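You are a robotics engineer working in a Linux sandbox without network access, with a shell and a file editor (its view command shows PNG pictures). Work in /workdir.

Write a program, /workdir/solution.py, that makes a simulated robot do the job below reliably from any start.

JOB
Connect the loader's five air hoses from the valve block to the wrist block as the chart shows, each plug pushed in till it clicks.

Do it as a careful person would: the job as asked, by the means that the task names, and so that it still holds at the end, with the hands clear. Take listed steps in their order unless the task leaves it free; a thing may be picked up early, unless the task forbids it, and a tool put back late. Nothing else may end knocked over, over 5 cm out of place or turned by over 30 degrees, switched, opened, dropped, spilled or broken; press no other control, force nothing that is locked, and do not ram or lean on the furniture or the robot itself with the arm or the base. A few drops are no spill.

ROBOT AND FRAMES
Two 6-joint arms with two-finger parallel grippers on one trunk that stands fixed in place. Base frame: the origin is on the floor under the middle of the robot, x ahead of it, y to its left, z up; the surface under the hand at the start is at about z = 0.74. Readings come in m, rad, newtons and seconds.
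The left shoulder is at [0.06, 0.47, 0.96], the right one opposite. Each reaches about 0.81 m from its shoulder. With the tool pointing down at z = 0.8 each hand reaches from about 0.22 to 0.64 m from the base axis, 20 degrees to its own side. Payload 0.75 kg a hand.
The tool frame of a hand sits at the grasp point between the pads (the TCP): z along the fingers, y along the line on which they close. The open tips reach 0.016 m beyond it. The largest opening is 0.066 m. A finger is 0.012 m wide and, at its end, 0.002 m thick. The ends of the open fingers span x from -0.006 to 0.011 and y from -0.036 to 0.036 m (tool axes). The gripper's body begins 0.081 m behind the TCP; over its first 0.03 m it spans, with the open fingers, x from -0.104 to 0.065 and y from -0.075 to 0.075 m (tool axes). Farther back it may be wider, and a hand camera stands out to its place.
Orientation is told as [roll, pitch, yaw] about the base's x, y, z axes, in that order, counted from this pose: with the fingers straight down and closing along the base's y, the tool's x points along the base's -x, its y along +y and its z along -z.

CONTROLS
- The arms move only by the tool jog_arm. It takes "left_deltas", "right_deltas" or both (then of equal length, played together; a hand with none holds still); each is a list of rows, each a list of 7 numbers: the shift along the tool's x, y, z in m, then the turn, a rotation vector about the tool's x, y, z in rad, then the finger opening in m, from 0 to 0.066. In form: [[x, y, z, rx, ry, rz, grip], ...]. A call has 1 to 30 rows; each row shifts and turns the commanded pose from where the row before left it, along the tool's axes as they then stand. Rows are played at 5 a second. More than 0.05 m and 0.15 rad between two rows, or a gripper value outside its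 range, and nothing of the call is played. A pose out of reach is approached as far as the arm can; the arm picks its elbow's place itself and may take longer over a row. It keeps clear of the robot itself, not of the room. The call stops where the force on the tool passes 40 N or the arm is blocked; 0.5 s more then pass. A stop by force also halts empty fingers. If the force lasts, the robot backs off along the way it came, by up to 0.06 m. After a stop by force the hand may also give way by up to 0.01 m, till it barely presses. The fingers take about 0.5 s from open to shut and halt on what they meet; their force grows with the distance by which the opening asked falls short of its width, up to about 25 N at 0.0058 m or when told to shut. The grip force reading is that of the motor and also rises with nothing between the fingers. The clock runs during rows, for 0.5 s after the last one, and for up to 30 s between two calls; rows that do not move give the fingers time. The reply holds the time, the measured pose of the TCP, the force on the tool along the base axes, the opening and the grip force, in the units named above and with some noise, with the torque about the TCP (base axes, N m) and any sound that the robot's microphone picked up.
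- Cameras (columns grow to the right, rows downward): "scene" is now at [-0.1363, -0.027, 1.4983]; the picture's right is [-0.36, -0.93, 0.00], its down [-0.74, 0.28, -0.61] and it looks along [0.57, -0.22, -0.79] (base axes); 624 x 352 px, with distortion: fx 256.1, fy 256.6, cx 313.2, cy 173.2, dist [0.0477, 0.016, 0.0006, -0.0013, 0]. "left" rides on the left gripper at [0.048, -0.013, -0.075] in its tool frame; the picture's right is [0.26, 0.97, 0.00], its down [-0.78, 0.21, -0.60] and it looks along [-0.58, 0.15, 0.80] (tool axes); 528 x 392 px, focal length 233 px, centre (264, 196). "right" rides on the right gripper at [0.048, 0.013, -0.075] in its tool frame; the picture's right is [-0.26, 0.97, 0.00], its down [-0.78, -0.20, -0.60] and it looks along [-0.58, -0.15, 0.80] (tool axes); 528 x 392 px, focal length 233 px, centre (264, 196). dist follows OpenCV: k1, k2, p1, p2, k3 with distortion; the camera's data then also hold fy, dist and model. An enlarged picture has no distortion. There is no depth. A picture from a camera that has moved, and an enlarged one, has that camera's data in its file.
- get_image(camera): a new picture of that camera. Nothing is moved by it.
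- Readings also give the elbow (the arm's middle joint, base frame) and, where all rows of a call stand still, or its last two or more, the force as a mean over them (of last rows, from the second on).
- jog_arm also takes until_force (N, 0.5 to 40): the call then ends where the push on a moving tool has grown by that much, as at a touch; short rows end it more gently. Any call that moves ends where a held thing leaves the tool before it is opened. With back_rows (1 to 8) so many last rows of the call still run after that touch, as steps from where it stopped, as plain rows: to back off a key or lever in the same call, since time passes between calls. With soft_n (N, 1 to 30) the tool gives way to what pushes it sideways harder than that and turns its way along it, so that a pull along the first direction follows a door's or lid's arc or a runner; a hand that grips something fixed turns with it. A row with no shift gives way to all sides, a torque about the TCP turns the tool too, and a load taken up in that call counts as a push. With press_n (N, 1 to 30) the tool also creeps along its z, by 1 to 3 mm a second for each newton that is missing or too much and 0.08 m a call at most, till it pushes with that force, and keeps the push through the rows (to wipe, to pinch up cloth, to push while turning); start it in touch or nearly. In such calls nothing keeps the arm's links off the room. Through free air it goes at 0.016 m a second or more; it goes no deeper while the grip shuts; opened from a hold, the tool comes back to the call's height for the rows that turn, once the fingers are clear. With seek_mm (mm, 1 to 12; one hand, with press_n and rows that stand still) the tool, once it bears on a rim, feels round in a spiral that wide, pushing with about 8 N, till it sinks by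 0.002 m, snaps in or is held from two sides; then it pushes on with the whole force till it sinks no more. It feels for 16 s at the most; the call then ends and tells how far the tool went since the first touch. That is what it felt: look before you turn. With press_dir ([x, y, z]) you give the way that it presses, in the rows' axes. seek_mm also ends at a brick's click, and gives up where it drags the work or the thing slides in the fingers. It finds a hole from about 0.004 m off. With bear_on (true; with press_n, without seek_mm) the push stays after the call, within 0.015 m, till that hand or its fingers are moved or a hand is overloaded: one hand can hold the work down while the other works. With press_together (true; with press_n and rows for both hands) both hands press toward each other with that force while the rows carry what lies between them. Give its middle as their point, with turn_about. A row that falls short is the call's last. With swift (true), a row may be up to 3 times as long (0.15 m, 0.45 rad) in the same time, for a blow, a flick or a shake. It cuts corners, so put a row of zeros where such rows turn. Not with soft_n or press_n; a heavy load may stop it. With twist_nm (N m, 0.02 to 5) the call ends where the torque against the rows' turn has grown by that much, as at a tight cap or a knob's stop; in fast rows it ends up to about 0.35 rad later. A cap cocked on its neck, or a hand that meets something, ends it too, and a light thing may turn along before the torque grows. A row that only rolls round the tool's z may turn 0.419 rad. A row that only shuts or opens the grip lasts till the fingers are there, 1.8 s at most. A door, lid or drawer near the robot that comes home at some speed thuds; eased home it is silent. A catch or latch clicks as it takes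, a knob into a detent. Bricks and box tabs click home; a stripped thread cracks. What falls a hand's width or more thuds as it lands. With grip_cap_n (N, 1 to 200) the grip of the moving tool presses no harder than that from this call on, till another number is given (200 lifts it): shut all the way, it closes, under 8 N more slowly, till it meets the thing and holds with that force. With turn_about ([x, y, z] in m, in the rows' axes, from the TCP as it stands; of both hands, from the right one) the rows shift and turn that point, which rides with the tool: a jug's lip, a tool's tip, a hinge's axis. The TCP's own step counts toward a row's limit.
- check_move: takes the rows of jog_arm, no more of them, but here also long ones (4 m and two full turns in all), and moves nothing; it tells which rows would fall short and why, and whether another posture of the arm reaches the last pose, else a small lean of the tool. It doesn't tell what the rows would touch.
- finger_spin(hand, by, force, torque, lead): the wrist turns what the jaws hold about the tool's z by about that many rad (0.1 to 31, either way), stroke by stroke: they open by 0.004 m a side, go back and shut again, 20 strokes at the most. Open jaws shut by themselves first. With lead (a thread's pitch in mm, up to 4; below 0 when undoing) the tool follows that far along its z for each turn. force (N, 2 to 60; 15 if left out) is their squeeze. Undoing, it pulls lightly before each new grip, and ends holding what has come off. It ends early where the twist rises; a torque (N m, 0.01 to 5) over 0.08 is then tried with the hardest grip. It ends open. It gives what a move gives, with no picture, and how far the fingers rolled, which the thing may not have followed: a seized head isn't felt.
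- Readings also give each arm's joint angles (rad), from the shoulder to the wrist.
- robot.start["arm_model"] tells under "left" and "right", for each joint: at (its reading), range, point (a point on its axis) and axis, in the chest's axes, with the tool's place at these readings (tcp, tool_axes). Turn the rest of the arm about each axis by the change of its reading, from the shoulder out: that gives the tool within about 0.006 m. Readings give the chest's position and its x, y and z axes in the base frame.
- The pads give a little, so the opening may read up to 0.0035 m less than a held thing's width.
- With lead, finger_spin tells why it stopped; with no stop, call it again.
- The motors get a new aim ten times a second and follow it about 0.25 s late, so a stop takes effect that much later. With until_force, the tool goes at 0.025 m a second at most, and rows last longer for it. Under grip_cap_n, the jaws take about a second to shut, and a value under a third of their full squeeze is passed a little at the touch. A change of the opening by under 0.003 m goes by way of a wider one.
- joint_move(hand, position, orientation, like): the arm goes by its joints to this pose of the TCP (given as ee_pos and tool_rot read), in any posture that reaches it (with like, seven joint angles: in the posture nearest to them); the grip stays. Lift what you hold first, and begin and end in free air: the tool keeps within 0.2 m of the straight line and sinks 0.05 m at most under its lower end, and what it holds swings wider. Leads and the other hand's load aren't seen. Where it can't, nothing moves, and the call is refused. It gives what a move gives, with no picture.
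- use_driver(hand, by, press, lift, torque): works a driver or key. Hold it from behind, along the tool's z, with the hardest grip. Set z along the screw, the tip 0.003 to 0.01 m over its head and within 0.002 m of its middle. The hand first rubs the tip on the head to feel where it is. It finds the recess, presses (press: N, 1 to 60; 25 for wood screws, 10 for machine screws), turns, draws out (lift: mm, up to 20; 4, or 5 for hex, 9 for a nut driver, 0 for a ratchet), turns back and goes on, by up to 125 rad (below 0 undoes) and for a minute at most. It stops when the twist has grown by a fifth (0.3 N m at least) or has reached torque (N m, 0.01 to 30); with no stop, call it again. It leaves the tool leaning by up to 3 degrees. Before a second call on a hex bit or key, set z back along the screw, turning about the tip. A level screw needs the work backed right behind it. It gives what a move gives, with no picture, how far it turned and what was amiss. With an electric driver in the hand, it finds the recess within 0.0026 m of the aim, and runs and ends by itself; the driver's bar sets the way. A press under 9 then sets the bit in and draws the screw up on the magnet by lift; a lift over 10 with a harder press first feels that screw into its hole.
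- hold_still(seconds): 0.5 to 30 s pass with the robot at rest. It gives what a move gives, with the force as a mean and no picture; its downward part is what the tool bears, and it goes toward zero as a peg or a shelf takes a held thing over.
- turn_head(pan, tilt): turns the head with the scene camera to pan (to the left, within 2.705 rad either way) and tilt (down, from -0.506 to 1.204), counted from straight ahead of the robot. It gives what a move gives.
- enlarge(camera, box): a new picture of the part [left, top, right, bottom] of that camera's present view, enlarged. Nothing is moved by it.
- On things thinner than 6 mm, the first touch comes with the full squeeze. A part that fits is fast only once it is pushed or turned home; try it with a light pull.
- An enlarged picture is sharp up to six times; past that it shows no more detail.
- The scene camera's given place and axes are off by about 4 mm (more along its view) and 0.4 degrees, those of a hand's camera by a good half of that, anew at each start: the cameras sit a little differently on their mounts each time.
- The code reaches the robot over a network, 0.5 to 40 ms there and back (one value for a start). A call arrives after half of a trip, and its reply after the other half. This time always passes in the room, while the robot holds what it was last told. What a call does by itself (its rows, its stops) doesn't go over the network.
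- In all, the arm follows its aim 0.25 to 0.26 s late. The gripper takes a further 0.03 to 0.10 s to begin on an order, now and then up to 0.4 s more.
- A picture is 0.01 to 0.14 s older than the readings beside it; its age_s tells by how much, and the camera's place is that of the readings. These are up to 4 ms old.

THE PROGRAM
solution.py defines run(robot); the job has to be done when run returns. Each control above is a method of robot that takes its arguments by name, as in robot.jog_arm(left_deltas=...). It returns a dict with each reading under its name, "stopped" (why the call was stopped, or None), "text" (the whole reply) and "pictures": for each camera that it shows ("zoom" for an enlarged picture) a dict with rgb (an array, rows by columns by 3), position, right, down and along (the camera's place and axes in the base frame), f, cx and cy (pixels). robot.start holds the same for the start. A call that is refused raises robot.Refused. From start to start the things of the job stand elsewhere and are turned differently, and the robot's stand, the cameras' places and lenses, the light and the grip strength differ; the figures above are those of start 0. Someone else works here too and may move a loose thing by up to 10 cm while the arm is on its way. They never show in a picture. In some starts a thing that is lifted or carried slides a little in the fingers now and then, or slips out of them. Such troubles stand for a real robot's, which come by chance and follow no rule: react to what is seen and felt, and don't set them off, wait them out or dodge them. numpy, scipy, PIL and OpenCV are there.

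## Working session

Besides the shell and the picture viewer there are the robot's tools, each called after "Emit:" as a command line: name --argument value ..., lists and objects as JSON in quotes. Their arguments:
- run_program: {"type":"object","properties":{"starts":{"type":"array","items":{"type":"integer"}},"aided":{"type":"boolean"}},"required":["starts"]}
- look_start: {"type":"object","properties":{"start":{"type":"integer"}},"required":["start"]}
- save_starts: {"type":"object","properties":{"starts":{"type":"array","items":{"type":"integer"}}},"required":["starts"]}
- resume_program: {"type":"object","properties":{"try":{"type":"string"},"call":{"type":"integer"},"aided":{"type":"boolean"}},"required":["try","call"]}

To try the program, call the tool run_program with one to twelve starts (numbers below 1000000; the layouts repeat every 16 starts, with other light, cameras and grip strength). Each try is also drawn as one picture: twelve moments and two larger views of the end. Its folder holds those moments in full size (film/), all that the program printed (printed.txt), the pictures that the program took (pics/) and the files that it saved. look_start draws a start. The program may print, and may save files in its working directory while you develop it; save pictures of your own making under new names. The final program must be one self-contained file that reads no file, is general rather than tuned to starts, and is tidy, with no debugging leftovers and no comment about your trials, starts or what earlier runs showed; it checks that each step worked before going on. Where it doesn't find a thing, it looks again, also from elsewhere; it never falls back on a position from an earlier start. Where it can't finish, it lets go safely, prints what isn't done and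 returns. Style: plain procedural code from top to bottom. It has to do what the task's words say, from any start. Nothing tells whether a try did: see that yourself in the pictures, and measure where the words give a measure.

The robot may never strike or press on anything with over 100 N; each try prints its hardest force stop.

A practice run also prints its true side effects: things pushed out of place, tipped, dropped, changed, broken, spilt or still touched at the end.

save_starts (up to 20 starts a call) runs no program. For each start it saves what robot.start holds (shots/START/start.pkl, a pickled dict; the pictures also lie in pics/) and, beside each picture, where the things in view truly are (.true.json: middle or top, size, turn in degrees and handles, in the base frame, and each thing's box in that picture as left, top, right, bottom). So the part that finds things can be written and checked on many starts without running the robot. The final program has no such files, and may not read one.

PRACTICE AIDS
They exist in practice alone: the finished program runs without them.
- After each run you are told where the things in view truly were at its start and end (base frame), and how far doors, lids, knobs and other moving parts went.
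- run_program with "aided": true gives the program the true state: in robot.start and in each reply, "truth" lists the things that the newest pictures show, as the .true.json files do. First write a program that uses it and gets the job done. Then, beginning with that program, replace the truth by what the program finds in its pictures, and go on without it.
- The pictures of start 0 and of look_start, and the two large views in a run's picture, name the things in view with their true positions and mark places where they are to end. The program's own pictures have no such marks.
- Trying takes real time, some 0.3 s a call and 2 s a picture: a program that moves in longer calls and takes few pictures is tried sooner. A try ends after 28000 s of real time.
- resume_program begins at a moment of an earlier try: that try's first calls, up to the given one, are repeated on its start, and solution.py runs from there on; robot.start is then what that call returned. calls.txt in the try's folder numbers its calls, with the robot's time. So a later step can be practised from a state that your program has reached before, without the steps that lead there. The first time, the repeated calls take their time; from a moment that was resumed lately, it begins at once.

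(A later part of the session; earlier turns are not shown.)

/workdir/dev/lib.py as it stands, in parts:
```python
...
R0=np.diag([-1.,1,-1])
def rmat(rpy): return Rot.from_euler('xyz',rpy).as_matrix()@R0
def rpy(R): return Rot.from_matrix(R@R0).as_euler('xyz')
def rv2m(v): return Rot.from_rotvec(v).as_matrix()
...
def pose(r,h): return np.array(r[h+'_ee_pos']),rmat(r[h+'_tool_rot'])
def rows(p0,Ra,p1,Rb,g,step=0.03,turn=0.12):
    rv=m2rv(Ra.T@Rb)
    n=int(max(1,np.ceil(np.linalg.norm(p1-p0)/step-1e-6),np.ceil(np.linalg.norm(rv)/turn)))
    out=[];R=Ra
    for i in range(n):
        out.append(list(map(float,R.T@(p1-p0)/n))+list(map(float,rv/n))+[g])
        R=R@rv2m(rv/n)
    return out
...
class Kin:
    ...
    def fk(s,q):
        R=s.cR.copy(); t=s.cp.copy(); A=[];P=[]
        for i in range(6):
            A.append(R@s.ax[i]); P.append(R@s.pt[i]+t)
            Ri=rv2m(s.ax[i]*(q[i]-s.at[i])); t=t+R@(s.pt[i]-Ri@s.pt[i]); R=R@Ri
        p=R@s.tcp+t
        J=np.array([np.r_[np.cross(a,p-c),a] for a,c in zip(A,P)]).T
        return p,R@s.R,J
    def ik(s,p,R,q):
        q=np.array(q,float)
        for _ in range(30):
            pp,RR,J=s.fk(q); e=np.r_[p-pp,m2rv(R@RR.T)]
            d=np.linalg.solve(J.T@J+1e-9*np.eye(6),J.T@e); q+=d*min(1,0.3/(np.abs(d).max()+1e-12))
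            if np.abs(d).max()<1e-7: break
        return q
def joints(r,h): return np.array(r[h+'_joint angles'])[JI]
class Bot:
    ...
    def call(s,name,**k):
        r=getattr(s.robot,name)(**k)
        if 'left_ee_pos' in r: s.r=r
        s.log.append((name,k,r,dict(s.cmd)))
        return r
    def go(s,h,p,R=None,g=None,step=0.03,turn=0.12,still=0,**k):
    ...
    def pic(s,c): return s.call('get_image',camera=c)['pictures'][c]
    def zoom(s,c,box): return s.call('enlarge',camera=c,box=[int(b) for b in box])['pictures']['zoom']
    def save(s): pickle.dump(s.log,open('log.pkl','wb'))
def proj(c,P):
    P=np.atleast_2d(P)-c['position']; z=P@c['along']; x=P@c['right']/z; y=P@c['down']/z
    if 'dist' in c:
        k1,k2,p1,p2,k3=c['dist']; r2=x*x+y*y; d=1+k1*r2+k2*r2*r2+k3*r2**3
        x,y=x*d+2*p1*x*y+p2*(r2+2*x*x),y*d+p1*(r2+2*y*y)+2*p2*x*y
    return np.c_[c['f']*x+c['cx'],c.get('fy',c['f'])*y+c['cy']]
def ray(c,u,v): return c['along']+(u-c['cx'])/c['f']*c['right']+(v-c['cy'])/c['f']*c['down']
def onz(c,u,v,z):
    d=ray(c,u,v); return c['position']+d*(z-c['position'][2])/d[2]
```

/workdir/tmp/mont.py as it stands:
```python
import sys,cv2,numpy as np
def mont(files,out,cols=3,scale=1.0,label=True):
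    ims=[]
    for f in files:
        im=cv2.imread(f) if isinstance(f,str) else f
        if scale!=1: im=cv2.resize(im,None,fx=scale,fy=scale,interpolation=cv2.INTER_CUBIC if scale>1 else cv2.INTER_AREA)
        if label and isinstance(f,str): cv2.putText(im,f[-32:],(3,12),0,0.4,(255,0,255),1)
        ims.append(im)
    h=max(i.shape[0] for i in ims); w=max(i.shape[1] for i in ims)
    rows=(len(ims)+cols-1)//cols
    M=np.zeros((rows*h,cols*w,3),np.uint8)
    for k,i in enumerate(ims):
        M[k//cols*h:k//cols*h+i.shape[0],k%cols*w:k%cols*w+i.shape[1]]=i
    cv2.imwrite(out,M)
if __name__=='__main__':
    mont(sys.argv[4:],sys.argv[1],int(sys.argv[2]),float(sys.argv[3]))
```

```bash
cd /workdir; P=runs/004_start0/pics; ls $P/*.png; python3 tmp/mont.py tmp/a.png 4 1 $(ls $P/*zoom.png | tail -8); python3 tmp/mont.py tmp/c.png 1 2 $(ls $P/*zoom.png | head -2)
cat > tmp/an1.py <<'E'
import sys; sys.path.insert(0,'dev')
from lib import *
np.set_printoptions(precision=4,suppress=True,linewidth=200)
log=pickle.load(open('runs/004_start0/log.pkl','rb'))
st=log[0][2]
h='left'; K=Kin(st,h)
for n,k,r,cmd in log[1:]:
    if n=='jog_arm' and h+'_deltas' in k:
        q=joints(r,h); p,R=pose(r,h); pf,Rf,J=K.fk(q)
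        qm=K.ik(p,R,q); qc=K.ik(*cmd[h],q)
        F=np.r_[r[h+'_force'],r[h+'_ft_torque']]
        print(cmd[h][0],np.round((p-cmd[h][0])*1e3,1),np.round((pf-p)*1e3,1),np.round((qc-q)*1e3,0),np.round(J.T@F,2))
E
python3 tmp/an1.py
```

```text
runs/004_start0/pics/000_left.png
runs/004_start0/pics/000_right.png
runs/004_start0/pics/000_scene.png
runs/004_start0/pics/005_scene.png
runs/004_start0/pics/006_zoom.png
runs/004_start0/pics/007_zoom.png
runs/004_start0/pics/009_left.png
runs/004_start0/pics/010_zoom.png
runs/004_start0/pics/012_left.png
runs/004_start0/pics/013_zoom.png
runs/004_start0/pics/016_left.png
runs/004_start0/pics/017_zoom.png
runs/004_start0/pics/019_left.png
runs/004_start0/pics/020_zoom.png
runs/004_start0/pics/121_right.png
runs/004_start0/pics/122_zoom.png
runs/004_start0/pics/124_right.png
runs/004_start0/pics/125_zoom.png
runs/004_start0/pics/128_right.png
runs/004_start0/pics/129_zoom.png
runs/004_start0/pics/131_right.png
runs/004_start0/pics/132_zoom.png
[0.35 0.33 1.  ] [-1.2 -2.3 -0.5] [ 0.1  0.2 -0.1] [-2. -3.  1. -9. -2. -7.] [-0.11 -0.36 -2.05 -0.05 -1.06  0.09]
[0.4  0.08 0.9 ] [-0.2  2.   0.8] [ 0.3 -0.3  0. ] [ 4.  6. -7. -6.  4.  9.] [-1.02  0.42  2.4  -0.1   1.67 -0.06]
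[0.42 0.08 0.82] [ 4.2 -0.2  6.1] [-0.2 -0.7  0.3] [ 6.  8.  8. -4. -1. 11.] [ 0.15 -1.17 -0.96 -0.14 -0.19 -0.02]
[0.45 0.18 0.85] [-1.2 -2.7 -6. ] [-0.2 -0.6  0.5] [ -3. -16.   6. -16.   2.   9.] [ 0.48  0.72 -1.51  0.17 -1.16  0.05]
[0.5  0.08 0.93] [ -6.3  20.7 -10.8] [0.1 0.1 0.6] [  6.   3.  -0.  40.  79. 134.] [-0.45 -0.06  0.92 -0.21  1.65 -0.12]
[0.48 0.08 0.83] [  0.1  18.9 -26. ] [-0.3  0.5 -0.9] [  15.   85. -261.   31.  241.  113.] [ 0.03 -0.55 -2.88 -0.02 -2.25 -0.06]
[0.482 0.08  0.83 ] [ -2.4  19.4 -26. ] [0.2 0.1 0.2] [  13.   96. -277.   31.  247.  111.] [-0.02  1.82  1.49  0.06  0.45 -0.02]
[0.484 0.08  0.83 ] [ -3.4  18.8 -23.7] [ 0.  -0.1 -0.1] [  11.  104. -287.   31.  250.  109.] [0.1  1.77 1.84 0.1  0.82 0.03]
[0.486 0.08  0.83 ] [ -3.1  16.7 -19.3] [-0.1  0.1 -0.4] [   8.  113. -290.   31.  251.  106.] [-0.15  1.07  1.97 -0.01  1.23  0.  ]
[0.488 0.08  0.83 ] [ -3.4  15.4 -15.3] [-0.1 -0.1  0.4] [   6.  124. -295.   31.  251.  104.] [-0.43  0.66  2.37 -0.05  1.78  0.06]
[0.49 0.08 0.83] [ -4.1  14.2 -13.8] [-0.  -0.1 -0.1] [   4.  131. -306.   31.  260.  102.] [-0.1   1.49  3.28  0.11  2.24  0.06]
[0.492 0.08  0.83 ] [ -4.1  13.4 -13.7] [ 0.1  0.3 -0.3] [   3.  132. -308.   31.  260.  101.] [0.51 1.04 2.91 0.32 2.1  0.1 ]
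[0.494 0.08  0.83 ] [ -3.   13.7 -13.9] [-0.4 -0.  -0.5] [   4.  133. -311.   31.  263.  103.] [-0.32  1.25  3.07  0.03  2.16  0.13]
[0.492 0.08  0.83 ] [ -0.8  13.6 -13.9] [-0.4 -0.1 -0.2] [   6.  123. -291.   31.  253.  105.] [ 0.29 -0.57 -0.23  0.14  0.1   0.03]
[0.49 0.08 0.83] [ -0.7  15.  -18.3] [-0.6  0.4 -0.5] [   9.  112. -286.   31.  251.  108.] [-0.11 -0.6  -1.95  0.01 -1.44  0.01]
[0.488 0.08  0.83 ] [ -0.8  16.9 -22.4] [-0.3 -0.  -0.5] [  11.  103. -282.   31.  251.  110.] [-0.08 -0.32 -2.4   0.01 -1.97  0.  ]
[0.486 0.08  0.83 ] [ -0.8  18.5 -26.2] [-0.  -0.1  0.1] [  13.   95. -277.   31.  249.  112.] [ 0.19 -0.7  -3.03  0.06 -2.34 -0.04]
[0.484 0.08  0.83 ] [ -0.1  19.3 -26.1] [ 0.1  0.2 -0.3] [  16.   92. -273.   31.  248.  113.] [-0.75 -0.48 -2.99 -0.28 -2.39 -0.05]
[0.482 0.08  0.83 ] [ -0.4  20.  -26. ] [-0.1 -0.6  0.3] [  15.   94. -273.   31.  249.  113.] [-0.22 -0.08 -2.91 -0.09 -2.46 -0.07]
[0.48 0.08 0.83] [  0.   20.7 -25.3] [ 0.4 -0.1  0.1] [  17.   92. -269.   32.  246.  113.] [-0.5  -0.59 -3.21 -0.18 -2.48 -0.06]
[0.478 0.08  0.83 ] [ -0.4  20.1 -26.4] [0.  0.  0.3] [  16.   88. -264.   32.  243.  113.] [-0.19 -0.2  -2.89 -0.09 -2.37 -0.06]
[0.476 0.08  0.83 ] [  0.6  20.9 -27. ] [ 0.2 -0.1  0.3] [  18.   85. -261.   32.  245.  113.] [-0.42 -0.17 -2.75 -0.17 -2.25 -0.05]
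[0.474 0.08  0.83 ] [  0.7  20.3 -26.4] [-0.1  0.2 -0.1] [  17.   83. -255.   32.  241.  113.] [ 0.32 -0.5  -3.13  0.06 -2.4  -0.07]
[0.472 0.08  0.83 ] [  0.9  21.2 -27. ] [-0.  -0.6  0.4] [  18.   80. -251.   32.  239.  113.] [-0.19 -0.44 -3.03 -0.11 -2.32 -0.06]
[0.47 0.08 0.83] [  1.4  21.5 -26.3] [-0.1 -0.5  0.2] [  18.   80. -249.   34.  238.  113.] [-0.26 -0.17 -3.05 -0.12 -2.45 -0.06]
[0.468 0.08  0.83 ] [  1.   21.3 -27.3] [ 0.1 -0.5  0.3] [  18.   77. -246.   34.  238.  113.] [-0.15 -0.17 -2.8  -0.11 -2.23 -0.06]
[0.466 0.08  0.83 ] [  0.1  20.7 -27.1] [ 0.2 -0.4  0.5] [  16.   77. -244.   34.  236.  111.] [-0.32 -0.7  -3.17 -0.14 -2.29 -0.07]
[0.468 0.08  0.83 ] [ -2.1  21.  -27.1] [-0.1 -0.2 -0.1] [  14.   85. -262.   34.  245.  109.] [-0.51  0.74 -0.7  -0.12 -0.95  0.01]
[0.47 0.08 0.83] [ -3.6  20.8 -25.7] [-0.5 -0.1 -0.4] [  11.   92. -272.   34.  246.  106.] [-0.03  1.75  1.82  0.03  0.74  0.  ]
[0.472 0.08  0.83 ] [ -3.7  19.  -21.8] [-0.6  0.1 -0.9] [   9.   99. -274.   34.  246.  104.] [0.49 1.14 1.77 0.2  0.95 0.04]
[0.474 0.08  0.83 ] [ -3.9  17.7 -18.3] [-0.5 -0.4  0.1] [   6.  109. -276.   34.  246.  102.] [-0.3   1.32  2.38 -0.02  1.38  0.04]
[0.476 0.08  0.83 ] [ -3.2  16.3 -15.1] [-0.2 -0.2 -0.2] [   6.  114. -277.   34.  248.  101.] [0.1  0.78 2.61 0.14 1.85 0.07]
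[0.478 0.08  0.83 ] [ -3.1  16.1 -14.9] [-0.   0.2  0.3] [   7.  117. -280.   34.  248.  102.] [0.19 1.03 2.81 0.16 1.9  0.11]
[0.48 0.08 0.83] [ -2.8  16.3 -14.5] [-0.4 -0.2 -0.2] [   6.  118. -283.   34.  249.  103.] [-0.21  0.59  2.83 -0.04  2.13  0.03]
[0.48  0.082 0.83 ] [ -1.2  15.5 -14.2] [-0.3  0.1 -0.3] [   8.  111. -268.   34.  242.  104.] [ 0.6  -0.24  0.16  0.21  0.3   0.07]
[0.48  0.084 0.83 ] [ -1.1  15.  -16.5] [0.1 0.3 0.1] [   8.  104. -260.   34.  242.  103.] [ 0.13 -0.87 -1.62  0.14 -0.98  0.13]
[0.48  0.086 0.83 ] [ -0.4  15.  -18. ] [0.5 0.3 0.7] [  10.   96. -250.   34.  237.  105.] [ 0.18 -0.52 -1.59  0.08 -1.1   0.1 ]
[0.48  0.088 0.83 ] [ -1.3  15.2 -20.9] [-0.2  0.3 -0.7] [   8.   87. -247.   34.  236.  105.] [ 0.51 -1.37 -2.86  0.08 -1.77  0.07]
[0.48 0.09 0.83] [ -1.8  14.9 -22.8] [-0.3  0.6 -1.1] [   7.   81. -242.   34.  233.  104.] [ 0.56 -0.05 -2.28  0.15 -1.85  0.04]
[0.48  0.092 0.83 ] [ -2.1  16.3 -26.4] [-0.3  0.5 -0.6] [   9.   74. -240.   34.  232.  105.] [ 0.2  -0.16 -2.94  0.03 -2.36  0.05]
[0.48  0.094 0.83 ] [ -1.4  15.7 -26.1] [-0.4  0.2 -0.6] [   9.   69. -230.   32.  228.  106.] [ 0.42 -0.4  -2.89  0.15 -2.19  0.09]
[0.48  0.092 0.83 ] [ -1.4  17.7 -26. ] [ 0.  -0.1  0.4] [  12.   78. -243.   32.  235.  107.] [-0.14  0.71 -1.21 -0.06 -1.36  0.02]
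[0.48 0.09 0.83] [ -1.8  20.1 -25.6] [-0.3  0.1 -0.1] [  14.   85. -256.   32.  236.  109.] [-0.13  1.5   1.34 -0.04  0.43 -0.02]
[0.48  0.088 0.83 ] [ -0.3  20.8 -23. ] [-0.2 -0.  -0.1] [  17.   91. -260.   32.  240.  112.] [-0.27  1.01  1.67 -0.12  0.92 -0.06]
[0.48  0.086 0.83 ] [ -0.1  20.9 -21.1] [-0.6 -0.1 -0.3] [  17.   98. -268.   32.  242.  115.] [-0.21  1.42  2.16 -0.09  1.18 -0.08]
[0.48  0.084 0.83 ] [  0.5  20.3 -17.8] [-0.2  0.1 -0.4] [  17.  106. -270.   32.  244.  114.] [-0.69  1.18  2.38 -0.25  1.48 -0.09]
[0.48  0.082 0.83 ] [  0.4  19.3 -15.1] [-0.4 -0.4  0.6] [  15.  115. -276.   32.  246.  113.] [-0.45  0.59  2.56 -0.18  1.9  -0.11]
[0.48 0.08 0.83] [  0.7  19.7 -14.9] [-0.8 -0.1 -0.7] [  15.  116. -282.   32.  249.  113.] [-0.34  1.33  3.22 -0.16  2.16 -0.06]
[0.48  0.078 0.83 ] [ -0.2  19.8 -14.3] [ 0.1  0.2 -0.1] [  16.  123. -291.   32.  253.  113.] [-0.22  1.37  3.14 -0.09  2.08 -0.07]
[0.48  0.076 0.83 ] [  0.4  20.2 -14.3] [ 0.1 -0.2  0. ] [  16.  125. -294.   32.  256.  114.] [-0.07  0.96  2.87 -0.02  2.04 -0.08]
[0.48  0.074 0.83 ] [ -0.2  20.4 -14.1] [-0.1  0.1  0.1] [  16.  130. -303.   32.  257.  113.] [-0.29  0.78  2.68 -0.11  1.95 -0.07]
[0.48  0.072 0.83 ] [ -1.1  19.6 -14.2] [ 0.4 -0.1  0.4] [  13.  133. -309.   34.  262.  110.] [-0.63  0.89  2.9  -0.17  2.11 -0.04]
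[0.48 0.07 0.83] [ -0.3  20.4 -14.3] [0.3 0.5 0.3] [  16.  137. -317.   34.  265.  111.] [-0.09  1.19  3.1   0.03  2.2  -0.07]
[0.48  0.068 0.83 ] [ -0.6  20.1 -14.8] [-0.1  0.4  0. ] [  14.  139. -324.   34.  268.  112.] [-0.11  0.97  2.8  -0.06  2.04 -0.09]
[0.48  0.066 0.83 ] [ -1.4  19.9 -14.6] [-0.6 -0.1 -0.4] [  12.  144. -335.   34.  274.  111.] [-0.54  0.92  2.79 -0.13  2.06 -0.03]
[0.48  0.068 0.83 ] [ -1.3  17.8 -14.6] [-0.5 -0.2 -0.1] [   9.  135. -316.   34.  265.  109.] [-0.37  0.54  1.38 -0.05  1.03 -0.03]
[0.48 0.07 0.83] [ -1.   15.4 -15. ] [-0.5 -0.   0.1] [   7.  126. -299.   34.  259.  106.] [-0.14 -0.84 -1.39 -0.05 -0.81  0.01]
[0.48  0.072 0.83 ] [ -2.4  14.8 -17.8] [-0.2 -0.4  0.2] [   4.  117. -291.   34.  257.  104.] [ 0.35 -1.22 -2.05  0.18 -1.23  0.05]
[0.48  0.074 0.83 ] [ -3.2  13.9 -20.4] [0.5 0.1 0.8] [   4.  109. -282.   34.  254.  101.] [ 0.69 -0.54 -1.5   0.27 -1.09  0.05]
[0.48  0.076 0.83 ] [ -4.1  14.5 -23.5] [-0.   0.3 -0.4] [   3.   99. -277.   34.  250.  100.] [ 0.2  -0.31 -2.61  0.1  -2.13  0.05]
[0.48  0.078 0.83 ] [ -4.5  14.9 -25.7] [ 0.3  0.3 -0.5] [   4.   91. -270.   34.  246.   99.] [ 0.18 -0.69 -2.99  0.1  -2.25  0.07]
[0.48 0.08 0.83] [ -3.7  15.6 -26.5] [-0.1 -0.5  0.5] [   4.   89. -266.   34.  246.   99.] [ 0.39 -0.77 -3.29  0.1  -2.48  0.06]
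[0.48  0.08  0.832] [ -4.7  16.6 -26. ] [-0.2 -0.4 -0.2] [   4.   95. -278.   34.  251.   99.] [ 0.2  -0.1  -2.8   0.08 -2.34  0.08]
[0.48  0.08  0.834] [ -5.4  17.2 -27.7] [-0.3 -0.4  0.3] [   4.   95. -282.   34.  250.   99.] [-0.13  0.68 -0.71 -0.01 -0.95  0.1 ]
[0.48  0.08  0.836] [ -5.4  17.1 -28.6] [-0.3 -0.2  0.3] [   4.   95. -284.   34.  253.   99.] [ 0.24  1.02 -0.93  0.15 -1.29  0.07]
[0.48  0.08  0.838] [ -5.6  17.5 -28.7] [-0.4 -0.3 -0. ] [   4.   96. -287.   34.  254.  101.] [ 0.03  1.26 -0.54  0.06 -1.06  0.08]
[0.48 0.08 0.84] [ -5.4  17.6 -28.8] [-0.8 -0.2 -0.8] [   4.   96. -290.   34.  256.  101.] [ 0.26  1.25 -0.45  0.13 -0.99  0.07]
[0.48  0.08  0.842] [ -5.6  18.  -29.3] [-0.6 -0.6 -0.4] [   4.   97. -293.   34.  257.  101.] [ 0.42  1.8   0.05  0.21 -0.79  0.08]
[0.48  0.08  0.844] [ -6.5  18.6 -31.2] [ 0.1  0.5 -0.9] [   6.   96. -297.   34.  257.  101.] [ 0.01  2.14  1.03  0.11 -0.1   0.11]
[0.48  0.08  0.842] [ -6.   18.6 -28.9] [0.  0.1 0.2] [   6.   99. -293.   34.  252.  103.] [ 0.22  1.22 -0.43  0.09 -0.84  0.05]
[0.48 0.08 0.84] [ -5.1  17.9 -26.6] [-0.2  0.1  0. ] [   6.  101. -289.   34.  252.  103.] [ 0.84  0.52 -0.85  0.3  -0.9   0.07]
[0.48  0.08  0.838] [ -4.4  17.2 -24.5] [ 0.  0. -0.] [   6.  103. -286.   34.  253.  103.] [ 0.35  0.43 -0.74  0.16 -0.79  0.06]
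[0.48  0.08  0.836] [ -3.6  16.6 -22.3] [-0.1 -0.1 -0.1] [   6.  105. -283.   34.  253.  103.] [ 0.02  0.01 -1.55  0.06 -1.29  0.04]
[0.48  0.08  0.834] [ -3.6  16.6 -20.3] [-0.1 -0.1 -0.1] [   6.  107. -281.   34.  248.  103.] [0.37 1.15 0.84 0.18 0.22 0.07]
[0.48  0.08  0.832] [ -3.1  16.3 -18.2] [-0.3 -0.  -0.2] [   6.  109. -278.   34.  246.  103.] [ 0.39  0.   -0.11  0.17 -0.04  0.07]
[0.48 0.08 0.83] [ -2.7  16.1 -16.2] [-0.2 -0.3 -0.2] [   6.  111. -275.   34.  244.  103.] [0.42 0.67 1.13 0.17 0.74 0.04]
[0.48  0.08  0.828] [ -2.   15.3 -14.1] [-0.2 -0.1 -0.2] [   6.  114. -273.   34.  244.  103.] [ 0.08 -0.19  0.3   0.04  0.39  0.06]
[0.48  0.08  0.826] [ -1.2  14.4 -12.3] [-0.1 -0.1  0.1] [   6.  116. -270.   34.  245.  103.] [ 0.28 -0.74 -0.26  0.15  0.15  0.07]
[0.48  0.08  0.824] [ -1.   14.7 -11.2] [-0.4 -0.3 -0.1] [   6.  116. -268.   34.  242.  103.] [ 0.27 -1.01  0.13  0.15  0.61  0.11]
[0.48  0.08  0.822] [ -0.4  14.2 -10.6] [-0.6 -0.2 -0.3] [   6.  115. -265.   34.  242.  103.] [ 0.48 -0.87 -0.19  0.19  0.27  0.05]
[0.48 0.08 0.82] [ 0.  14.  -9.9] [-0.1  0.7 -0.9] [   8.  116. -266.   34.  245.  103.] [ 0.54 -1.15 -0.84  0.18 -0.17  0.06]
[0.48  0.08  0.818] [  0.1  14.2 -10.2] [0.2 0.1 0.9] [   8.  117. -264.   34.  244.  103.] [-0.73 -1.64 -1.16 -0.2  -0.24  0.06]
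[0.48  0.08  0.816] [ -1.   15.1 -12.9] [0.1 0.3 0. ] [   8.  110. -264.   34.  241.  103.] [ 0.12  0.11  1.5   0.03  1.25 -0.  ]
[0.48  0.08  0.818] [ -1.   15.1 -14.9] [0.1 0.3 0. ] [   8.  108. -266.   34.  246.  103.] [-0.04 -0.08  0.65  0.04  0.55  0.06]
[0.48 0.08 0.82] [ -1.4  15.6 -16.9] [-0.   0.3 -0.1] [   8.  106. -268.   34.  247.  103.] [-0.02 -0.02  0.52  0.06  0.42  0.06]
[0.48  0.08  0.822] [ -1.9  16.  -19. ] [ 0.   0.3 -0. ] [   8.  103. -270.   34.  248.  103.] [0.58 0.61 1.14 0.28 0.66 0.06]
[0.48  0.08  0.824] [ -2.3  16.4 -20.9] [0.3 0.  0.4] [   8.  101. -271.   34.  249.  103.] [-0.19  0.57  0.34 -0.01 -0.01  0.03]
[0.48  0.08  0.826] [ -3.   17.1 -22.8] [0.3 0.  0.2] [   8.   99. -273.   34.  248.  103.] [0.18 1.22 0.78 0.15 0.11 0.07]
[0.48  0.08  0.828] [ -3.6  17.8 -24.8] [0.1 0.  0.2] [   8.   97. -276.   34.  248.  103.] [-0.09  1.15  0.97  0.02  0.3   0.03]
[0.48 0.08 0.83] [ -4.1  18.4 -26.6] [ 0.1 -0.1 -0.1] [   8.   94. -278.   34.  249.  103.] [ 0.18  1.35  0.58  0.1  -0.14  0.03]
[0.35 0.33 1.  ] [ 13.8  32.1 -35.6] [-0.  -0.2  0.1] [ 117.   26. -155.  -16.  225.  231.] [ 0.28 -0.12 -1.98  0.21 -1.33  0.07]
```

View /workdir/tmp/a.png

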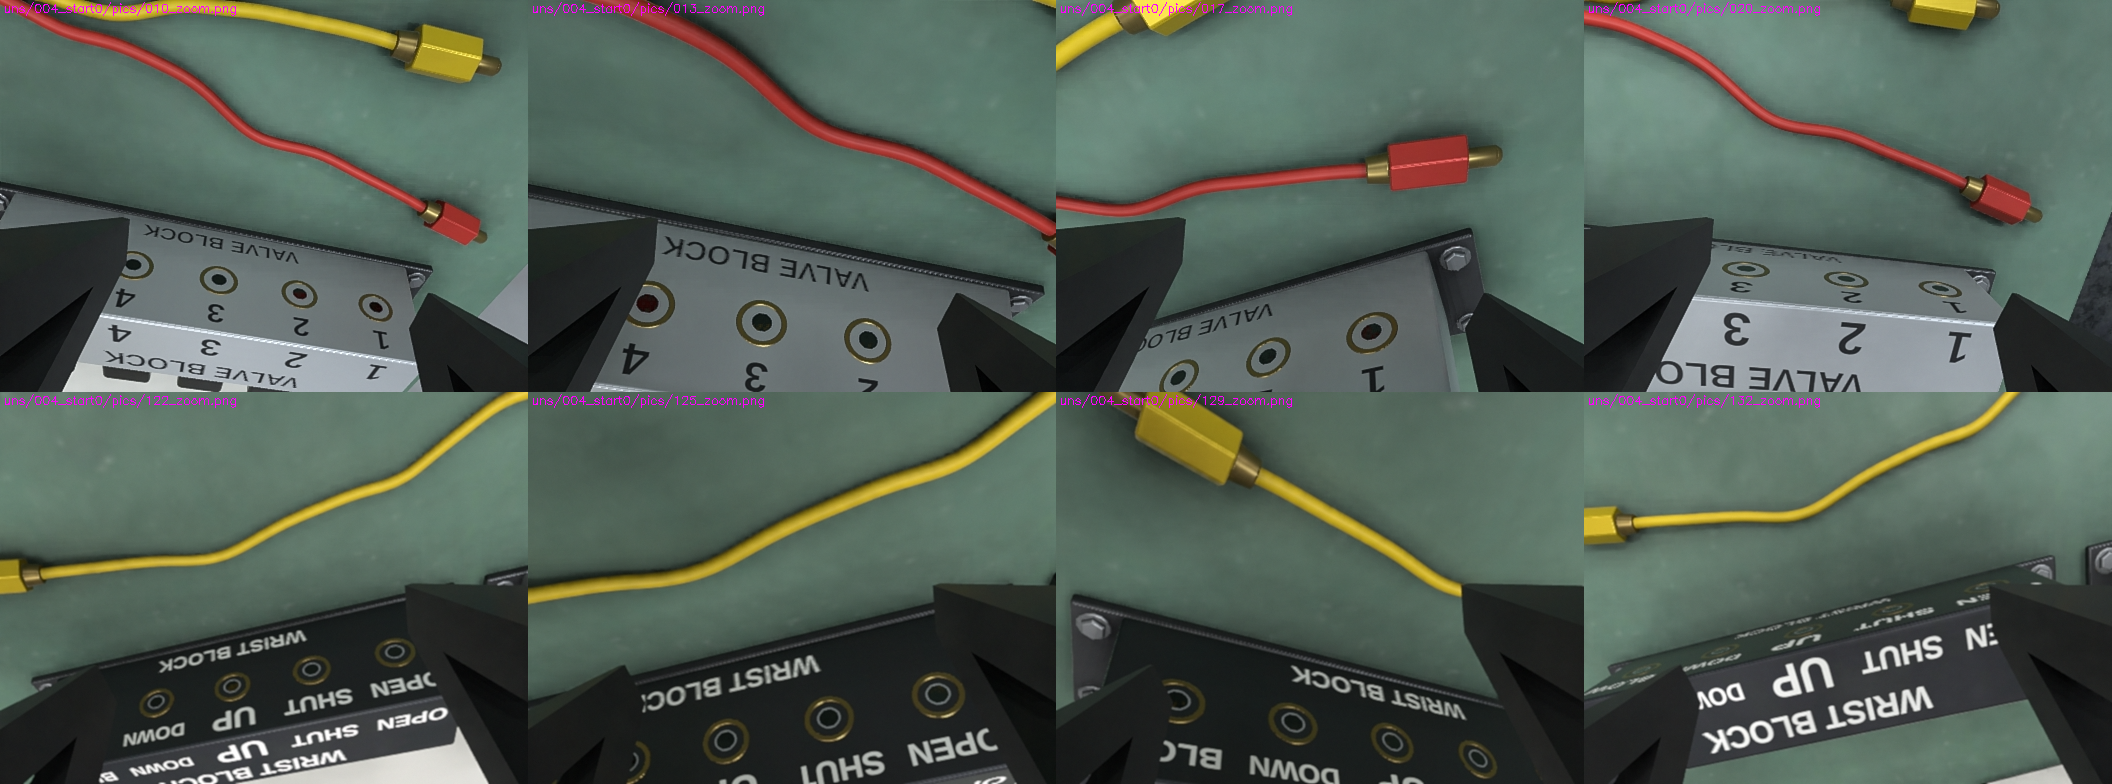

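View /workdir/tmp/c.png

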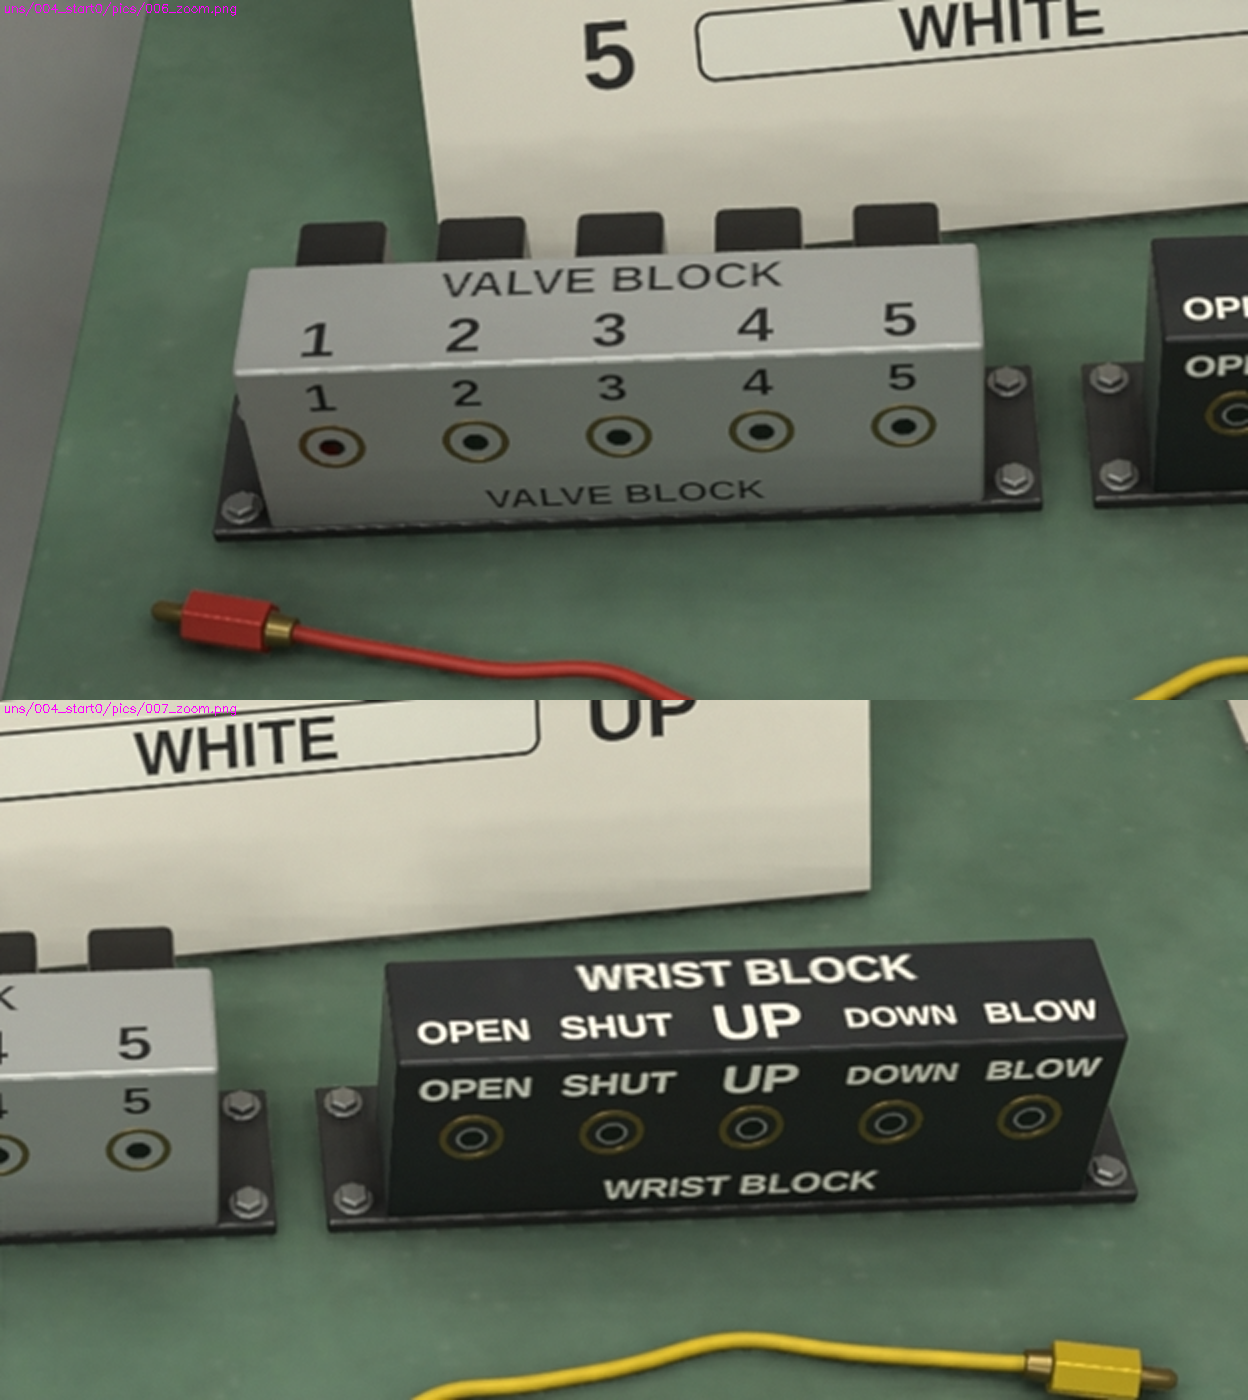

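```bash
cd /workdir; cat > tmp/an2.py <<'E'
import sys; sys.path.insert(0,'dev')
from lib import *
np.set_printoptions(precision=4,suppress=True,linewidth=200)
log=pickle.load(open('runs/004_start0/log.pkl','rb'))
def extra(t): return [l for l in t.split('\n') if not l.startswith(('left_','right_','chest','head','time','left joints','right joints'))]
for i,(n,k,r,cmd) in enumerate(log):
    if n=='jog_arm' and (extra(r['text']) or len(list(k.values())[0])>1):
        h=list(k)[0][:-7]
        print(i,h,extra(r['text']),r['stopped'],r['time'],cmd[h][0],rpy(cmd[h][1]),r[h+'_ee_pos'],r[h+'_tool_rot'],joints(r,h))
zs=[r['pictures']['zoom'] for n,k,r,c in log if n=='enlarge']
c=zs[0]
for name,(u,v) in dict(pl=(216,541),pr=(1042,510)).items(): print(name,onz(c,u/2,v/2,0.74))
A=onz(c,272/2,526/2,0.744);B=onz(c,983/2,499/2,0.744);print(A,B,np.linalg.norm(A-B))
def onplane(c,u,v,A,B):
    n=np.cross(B-A,[0,0,1]); d=ray(c,u,v); return c['position']+d*((A-c['position'])@n)/(d@n)
for u,v in [(332,447),(475,442),(619,437),(762,431),(903,426),(233,374),(983,346),(586,437),(652,437),(606,437),(632,437)]: print(onplane(c,u/2,v/2,A,B))
c=zs[1]
A=onz(c,388/2,(1215-700)/2,0.744);B=onz(c,1081/2,(1187-700)/2,0.744);print(A,B,np.linalg.norm(A-B))
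for u,v in [(471,1138),(611,1133),(750,1127),(890,1122),(1029,1116),(399,1063),(1127,1036)]: print(onplane(c,u/2,(v-700)/2,A,B))
E
python3 tmp/an2.py
```

```text
1 left [] None 2.4 [0.35 0.33 1.  ] [0. 0. 0.] [0.3488, 0.3277, 0.9995] [-0.006, 0.007, 0.005] [ 0.452 -0.098  1.888  0.009  1.356  0.456]
2 right [] None 4.5 [ 0.35 -0.35  1.  ] [0. 0. 0.] [0.3509, -0.3478, 0.9988] [0.004, 0.007, -0.002] [ 0.393 -0.117  1.911  0.007  1.353  0.393]
7 left [] None 8.8 [0.4  0.08 0.9 ] [ 0.  -0.3  0. ] [0.3998, 0.082, 0.9008] [-0.002, -0.297, -0.002] [ 0.942  0.504  1.414 -0.271  1.059  1.052]
10 left [] None 10.4 [0.42 0.08 0.82] [ 0.  -0.5  0. ] [0.4242, 0.0798, 0.8261] [-0.01, -0.504, 0.007] [ 0.969  0.623  1.541 -0.606  0.764  1.37 ]
13 left [] None 12.7 [0.45 0.18 0.85] [ 0.  -0.3 -0.6] [0.4488, 0.1773, 0.844] [-0.011, -0.292, -0.601] [ 0.648  0.442  1.731 -0.005  0.677  0.049]
16 left ['left hand out of reach, approached as far as the arm can: row 6 (row 6: the arm is stretched; short by 0.006 m and 0.035 rad)'] None 14.5 [0.5  0.08 0.93] [0.  0.2 0. ] [0.4937, 0.1007, 0.9192] [-0.03, 0.103, -0.119] [0.677 1.054 0.309 0.084 1.85  0.579]
19 left [] None 16.4 [0.48 0.08 0.83] [0. 0. 0.] [0.4801, 0.0989, 0.804] [-0.017, -0.07, -0.11] [ 0.733  0.864  1.072 -0.03   1.141  0.634]
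104 left [] None 81.4 [0.35 0.33 1.  ] [0. 0. 0.] [0.3638, 0.3621, 0.9644] [-0.035, -0.091, -0.106] [ 0.333 -0.127  2.044  0.016  1.129  0.218]
105 right [] None 83.9 [ 0.4  -0.17  0.9 ] [ 0.  -0.3  0. ] [0.3983, -0.1714, 0.9011] [-0.003, -0.297, 0.007] [ 0.819  0.291  1.759 -0.276  0.906  0.96 ]
108 right [] None 85.6 [ 0.42 -0.17  0.82] [ 0.  -0.5  0. ] [0.4238, -0.167, 0.8258] [0.014, -0.506, -0.009] [ 0.845  0.445  1.874 -0.705  0.579  1.401]
111 right [] None 87.8 [ 0.45 -0.27  0.85] [ 0.  -0.3  0.6] [0.4444, -0.2692, 0.8409] [0.012, -0.281, 0.597] [ 0.457  0.316  1.957  0.093  0.593 -0.211]
114 right [] None 90.2 [ 0.5  -0.17  0.93] [0.  0.2 0. ] [0.5014, -0.1711, 0.9312] [0.002, 0.206, 0.004] [0.555 0.871 0.637 0.113 1.808 0.567]
117 right [] None 92.1 [ 0.48 -0.17  0.83] [0. 0. 0.] [0.4797, -0.1696, 0.8225] [-0.007, 0.021, 0.005] [0.62  0.735 1.248 0.007 1.18  0.609]
202 right [] None 156.8 [ 0.35 -0.33  1.  ] [0. 0. 0.] [0.3513, -0.3262, 0.9988] [0.008, 0.002, 0.0] [ 0.454 -0.093  1.883  0.01   1.349  0.45 ]
pl [0.516  0.2128 0.74  ]
pr [ 0.5152 -0.0521  0.74  ]
[0.518  0.1945 0.744 ] [ 0.5174 -0.0331  0.744 ] 0.2276602742865943
[0.5179 0.1698 0.781 ]
[0.5178 0.1255 0.7808]
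[0.5177 0.0807 0.7807]
[0.5176 0.036  0.781 ]
[ 0.5175 -0.0081  0.7809]
[0.518  0.1943 0.816 ]
[ 0.5174 -0.0334  0.8163]
[0.5177 0.0909 0.7812]
[0.5177 0.0704 0.7801]
[0.5177 0.0847 0.7809]
[0.5177 0.0766 0.7804]
[ 0.5178 -0.0886  0.744 ] [ 0.518  -0.3156  0.744 ] 0.22705420540689195
[ 0.5178 -0.1136  0.78  ]
[ 0.5179 -0.1581  0.7797]
[ 0.5179 -0.2023  0.7799]
[ 0.518  -0.2472  0.7797]
[ 0.518  -0.2917  0.7799]
[ 0.5178 -0.0893  0.816 ]
[ 0.518  -0.3158  0.8155]
```

```bash
cd /workdir; cat > tmp/an1.py <<'E'
import sys; sys.path.insert(0,'dev')
from lib import *
import cv2
np.set_printoptions(precision=4,suppress=True,linewidth=200)
log=pickle.load(open('runs/004_start0/log.pkl','rb'))
st=log[0][2]
h='right'; K=Kin(st,h)
D=[]
for n,k,r,cmd in log[117:202]:
        q=joints(r,h); p,R=pose(r,h); pf,Rf,J=K.fk(q)
        qc=K.ik(*cmd[h],q)
        F=np.r_[r[h+'_force'],r[h+'_ft_torque']]
        D.append(np.r_[qc,q,J.T@F,p-cmd[h][0]])
D=np.array(D)
W=1700;H=150
im=np.full((H*8,W,3),255,np.uint8)
def plot(row,y,col,lo,hi):
    pts=np.c_[np.linspace(10,W-10,len(y)),row*H+H-5-(y-lo)/(hi-lo)*(H-10)].astype(np.int32)
    cv2.polylines(im,[pts],False,col,1)
    for p in pts: cv2.circle(im,tuple(map(int,p)),2,col,-1)
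for j in range(6):
    e=D[:,j]-D[:,6+j]; t=D[:,12+j]
    print(j,'err range',e.min(),e.max(),'tau',t.min(),t.max(),'fit',np.polyfit(e,t,1),np.corrcoef(e,t)[0,1])
    lo=min(D[:,j].min(),D[:,6+j].min());hi=max(D[:,j].max(),D[:,6+j].max())
    plot(j,D[:,j],(0,0,255),lo,hi);plot(j,D[:,6+j],(0,0,0),lo,hi); plot(j,e,(255,0,0),-0.025,0.025)
    cv2.line(im,(0,j*H+H//2),(W,j*H+H//2),(200,200,200));cv2.line(im,(0,j*H),(W,j*H),(0,0,0));cv2.putText(im,'%d %.3f..%.3f'%(j,lo,hi),(3,j*H+14),0,0.5,(0,0,0))
for a,c in enumerate([(0,0,255),(0,160,0),(255,0,0)]): plot(6,D[:,18+a],c,-0.01,0.01)
cv2.line(im,(0,6*H+H//2),(W,6*H+H//2),(200,200,200))
cv2.imwrite('tmp/a.png',im[:7*H])
print(K.pt,K.tcp,K.ax)
E
python3 tmp/an1.py
```

```text
0 err range -0.007265147484763812 0.006202313032943829 tau -0.7935607553705593 0.822916232357293 fit [-28.9181  -0.0297] -0.39344943637563273
1 err range -0.028283746543058874 0.007482099573391632 tau -1.384251599341209 2.0234343322272252 fit [4.2318 0.3391] 0.056573969651796105
2 err range -0.0073685554291091915 0.02231678362550471 tau -3.1519960321542095 3.2030622547125938 fit [-217.7205    1.4628] -0.8706278188137274
3 err range -0.008451945637306956 -0.004432082623037097 tau -0.33414963610175646 0.34991636298681317 fit [10.0526  0.0259] 0.06997598813485625
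4 err range -0.015916624713494087 0.0007678409022839894 tau -2.293264846886435 2.105022444635174 fit [68.5401  0.264 ] 0.1862169231967086
5 err range -0.0032564717332527193 0.010326678433330239 tau -0.11986502305644879 0.13049311647050366 fit [-14.7385   0.0548] -0.9187177557615088
[[ 0.06   -0.47   -0.048 ]
 [ 0.06   -0.47    0.    ]
 [ 0.138  -0.3729  0.2793]
 [ 0.263  -0.2171  0.2699]
 [ 0.3256 -0.1392  0.2652]
 [ 0.3241 -0.141   0.1605]] [ 0.3229 -0.1427  0.0655] [[ 0.      0.      1.    ]
 [-0.7798  0.626   0.    ]
 [-0.7798  0.626   0.    ]
 [ 0.6253  0.7789 -0.0472]
 [-0.7798  0.626   0.    ]
 [-0.0139 -0.0173 -0.9998]]
```

View /workdir/tmp/a.png

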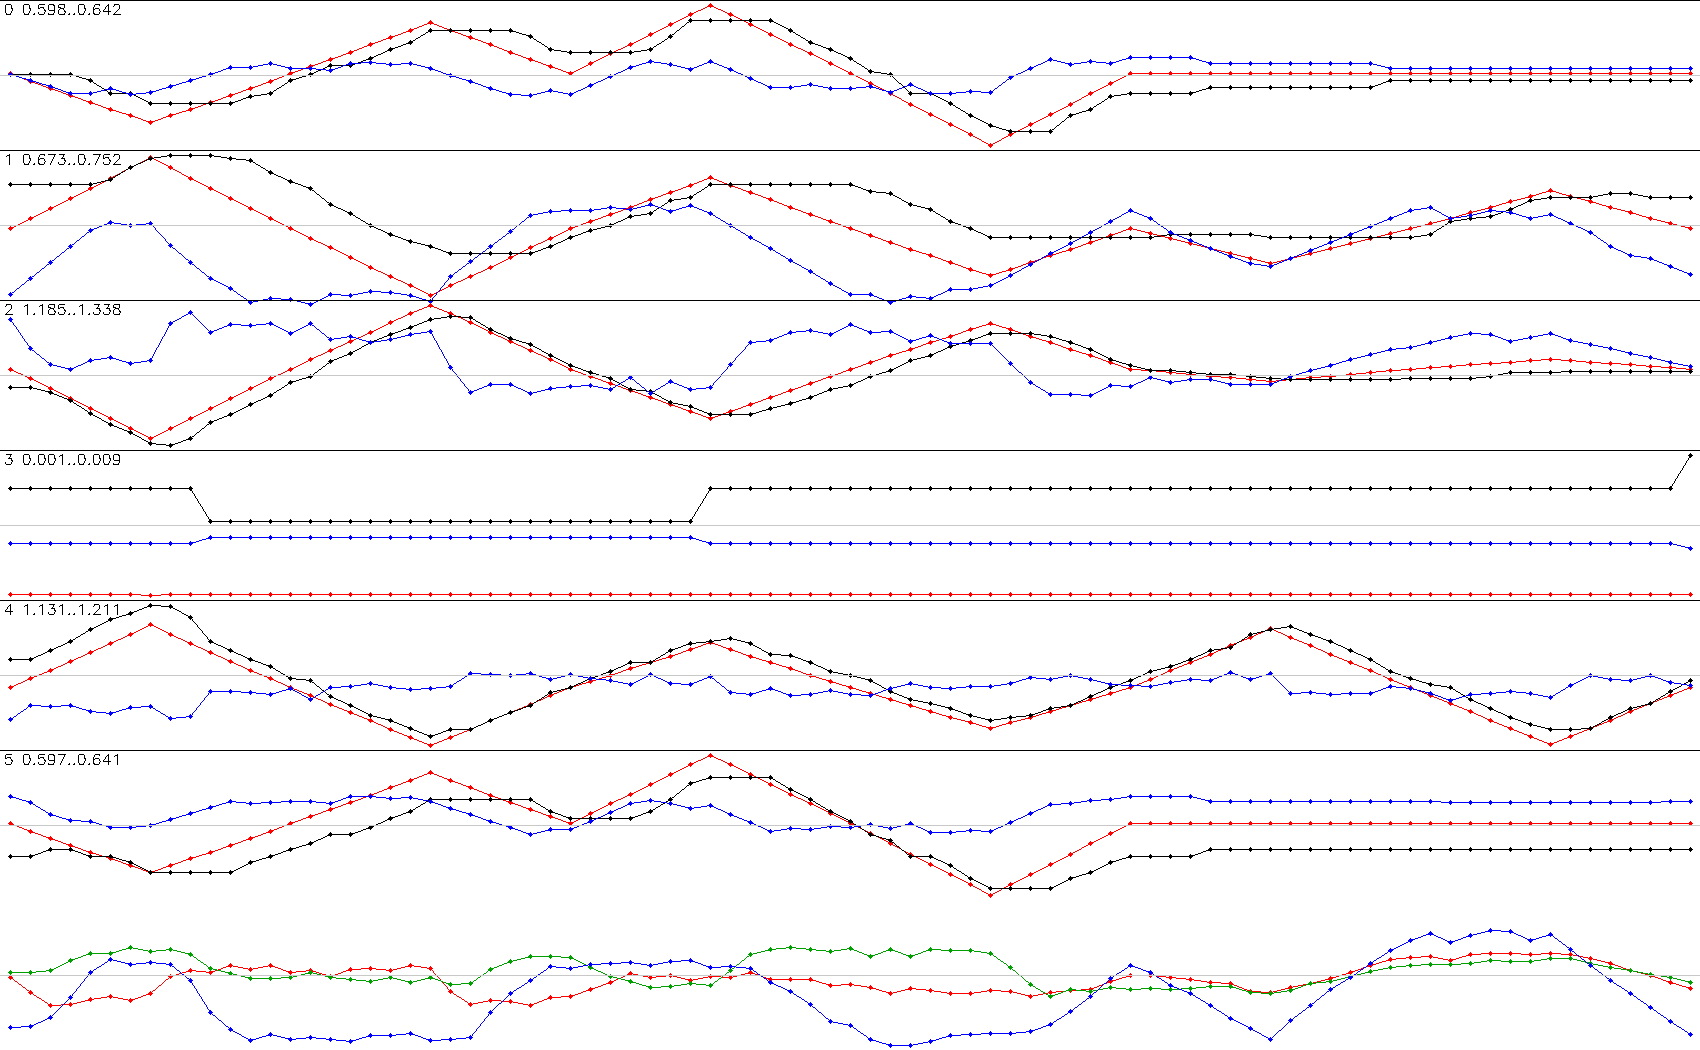

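```bash
cd /workdir; cat >> dev/lib.py <<'E'
def extra(t): return [l for l in t.split('\n') if not l.startswith(('left_','right_','chest','head','time','left joints','right joints'))]
def frame(z,x):
    z=np.array(z,float); z/=np.linalg.norm(z); x=np.array(x,float); x-=z*(x@z); x/=np.linalg.norm(x)
    return np.c_[x,np.cross(z,x),z]
E
cat > solution.py <<'E'
import sys; sys.path.insert(0,'/workdir/dev')
from lib import *
def run(robot):
    b=Bot(robot)
    b.go('right',[0.35,-0.40,1.0],R0)
    b.call('turn_head',pan=0.1,tilt=0.8)
    c=b.pic('scene')
    P=np.array([0.30,0.0,1.05]); d=P+[0,0.06,0]-c['position']; d/=np.linalg.norm(d)
    z=np.array([0,-1.,0]); z-=d*(z@d)
    for x,gs in ((-d,(0.066,0.03,0.015)),(np.cross(z,d),(0.015,))):
        for g in gs:
            r=b.go('left',P,frame(z,x),g=g,still=3); print(extra(r['text']))
            u,v=proj(c,P+[0,0.07,0])[0]; b.zoom('scene',[u-85,v-48,u+85,v+48])
    b.go('left',[0.33,0.15,0.95],R0,g=0.03)
    for yaw in (0,1.57):
      for roll in (0,-0.5,0.5):
        for x in (0.26,0.23,0.20,0.17):
            p0,Ra=b.cmd['left']; R=rmat([0,0,yaw])@rv2m([roll,0,0])
            rw=rows(p0,Ra,np.array([x,0.15,0.757]),R,0.03,0.1,0.4)
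            r=b.call('check_move',left_deltas=rw); print(yaw,roll,x,r['text'][:300])
    b.go('left',[0.30,0.15,0.95],rmat([0,0.3,0]),g=0.066); b.pic('left')
    b.go('left',[0.30,0.15,0.90],rmat([0,0.0,1.57]),g=0.066); b.pic('left')
    b.go('left',[0.32,0.15,0.85],rmat([0,0.0,2.5]),g=0.066); b.pic('left')
    b.save()
E
```

```text
(no output)
```

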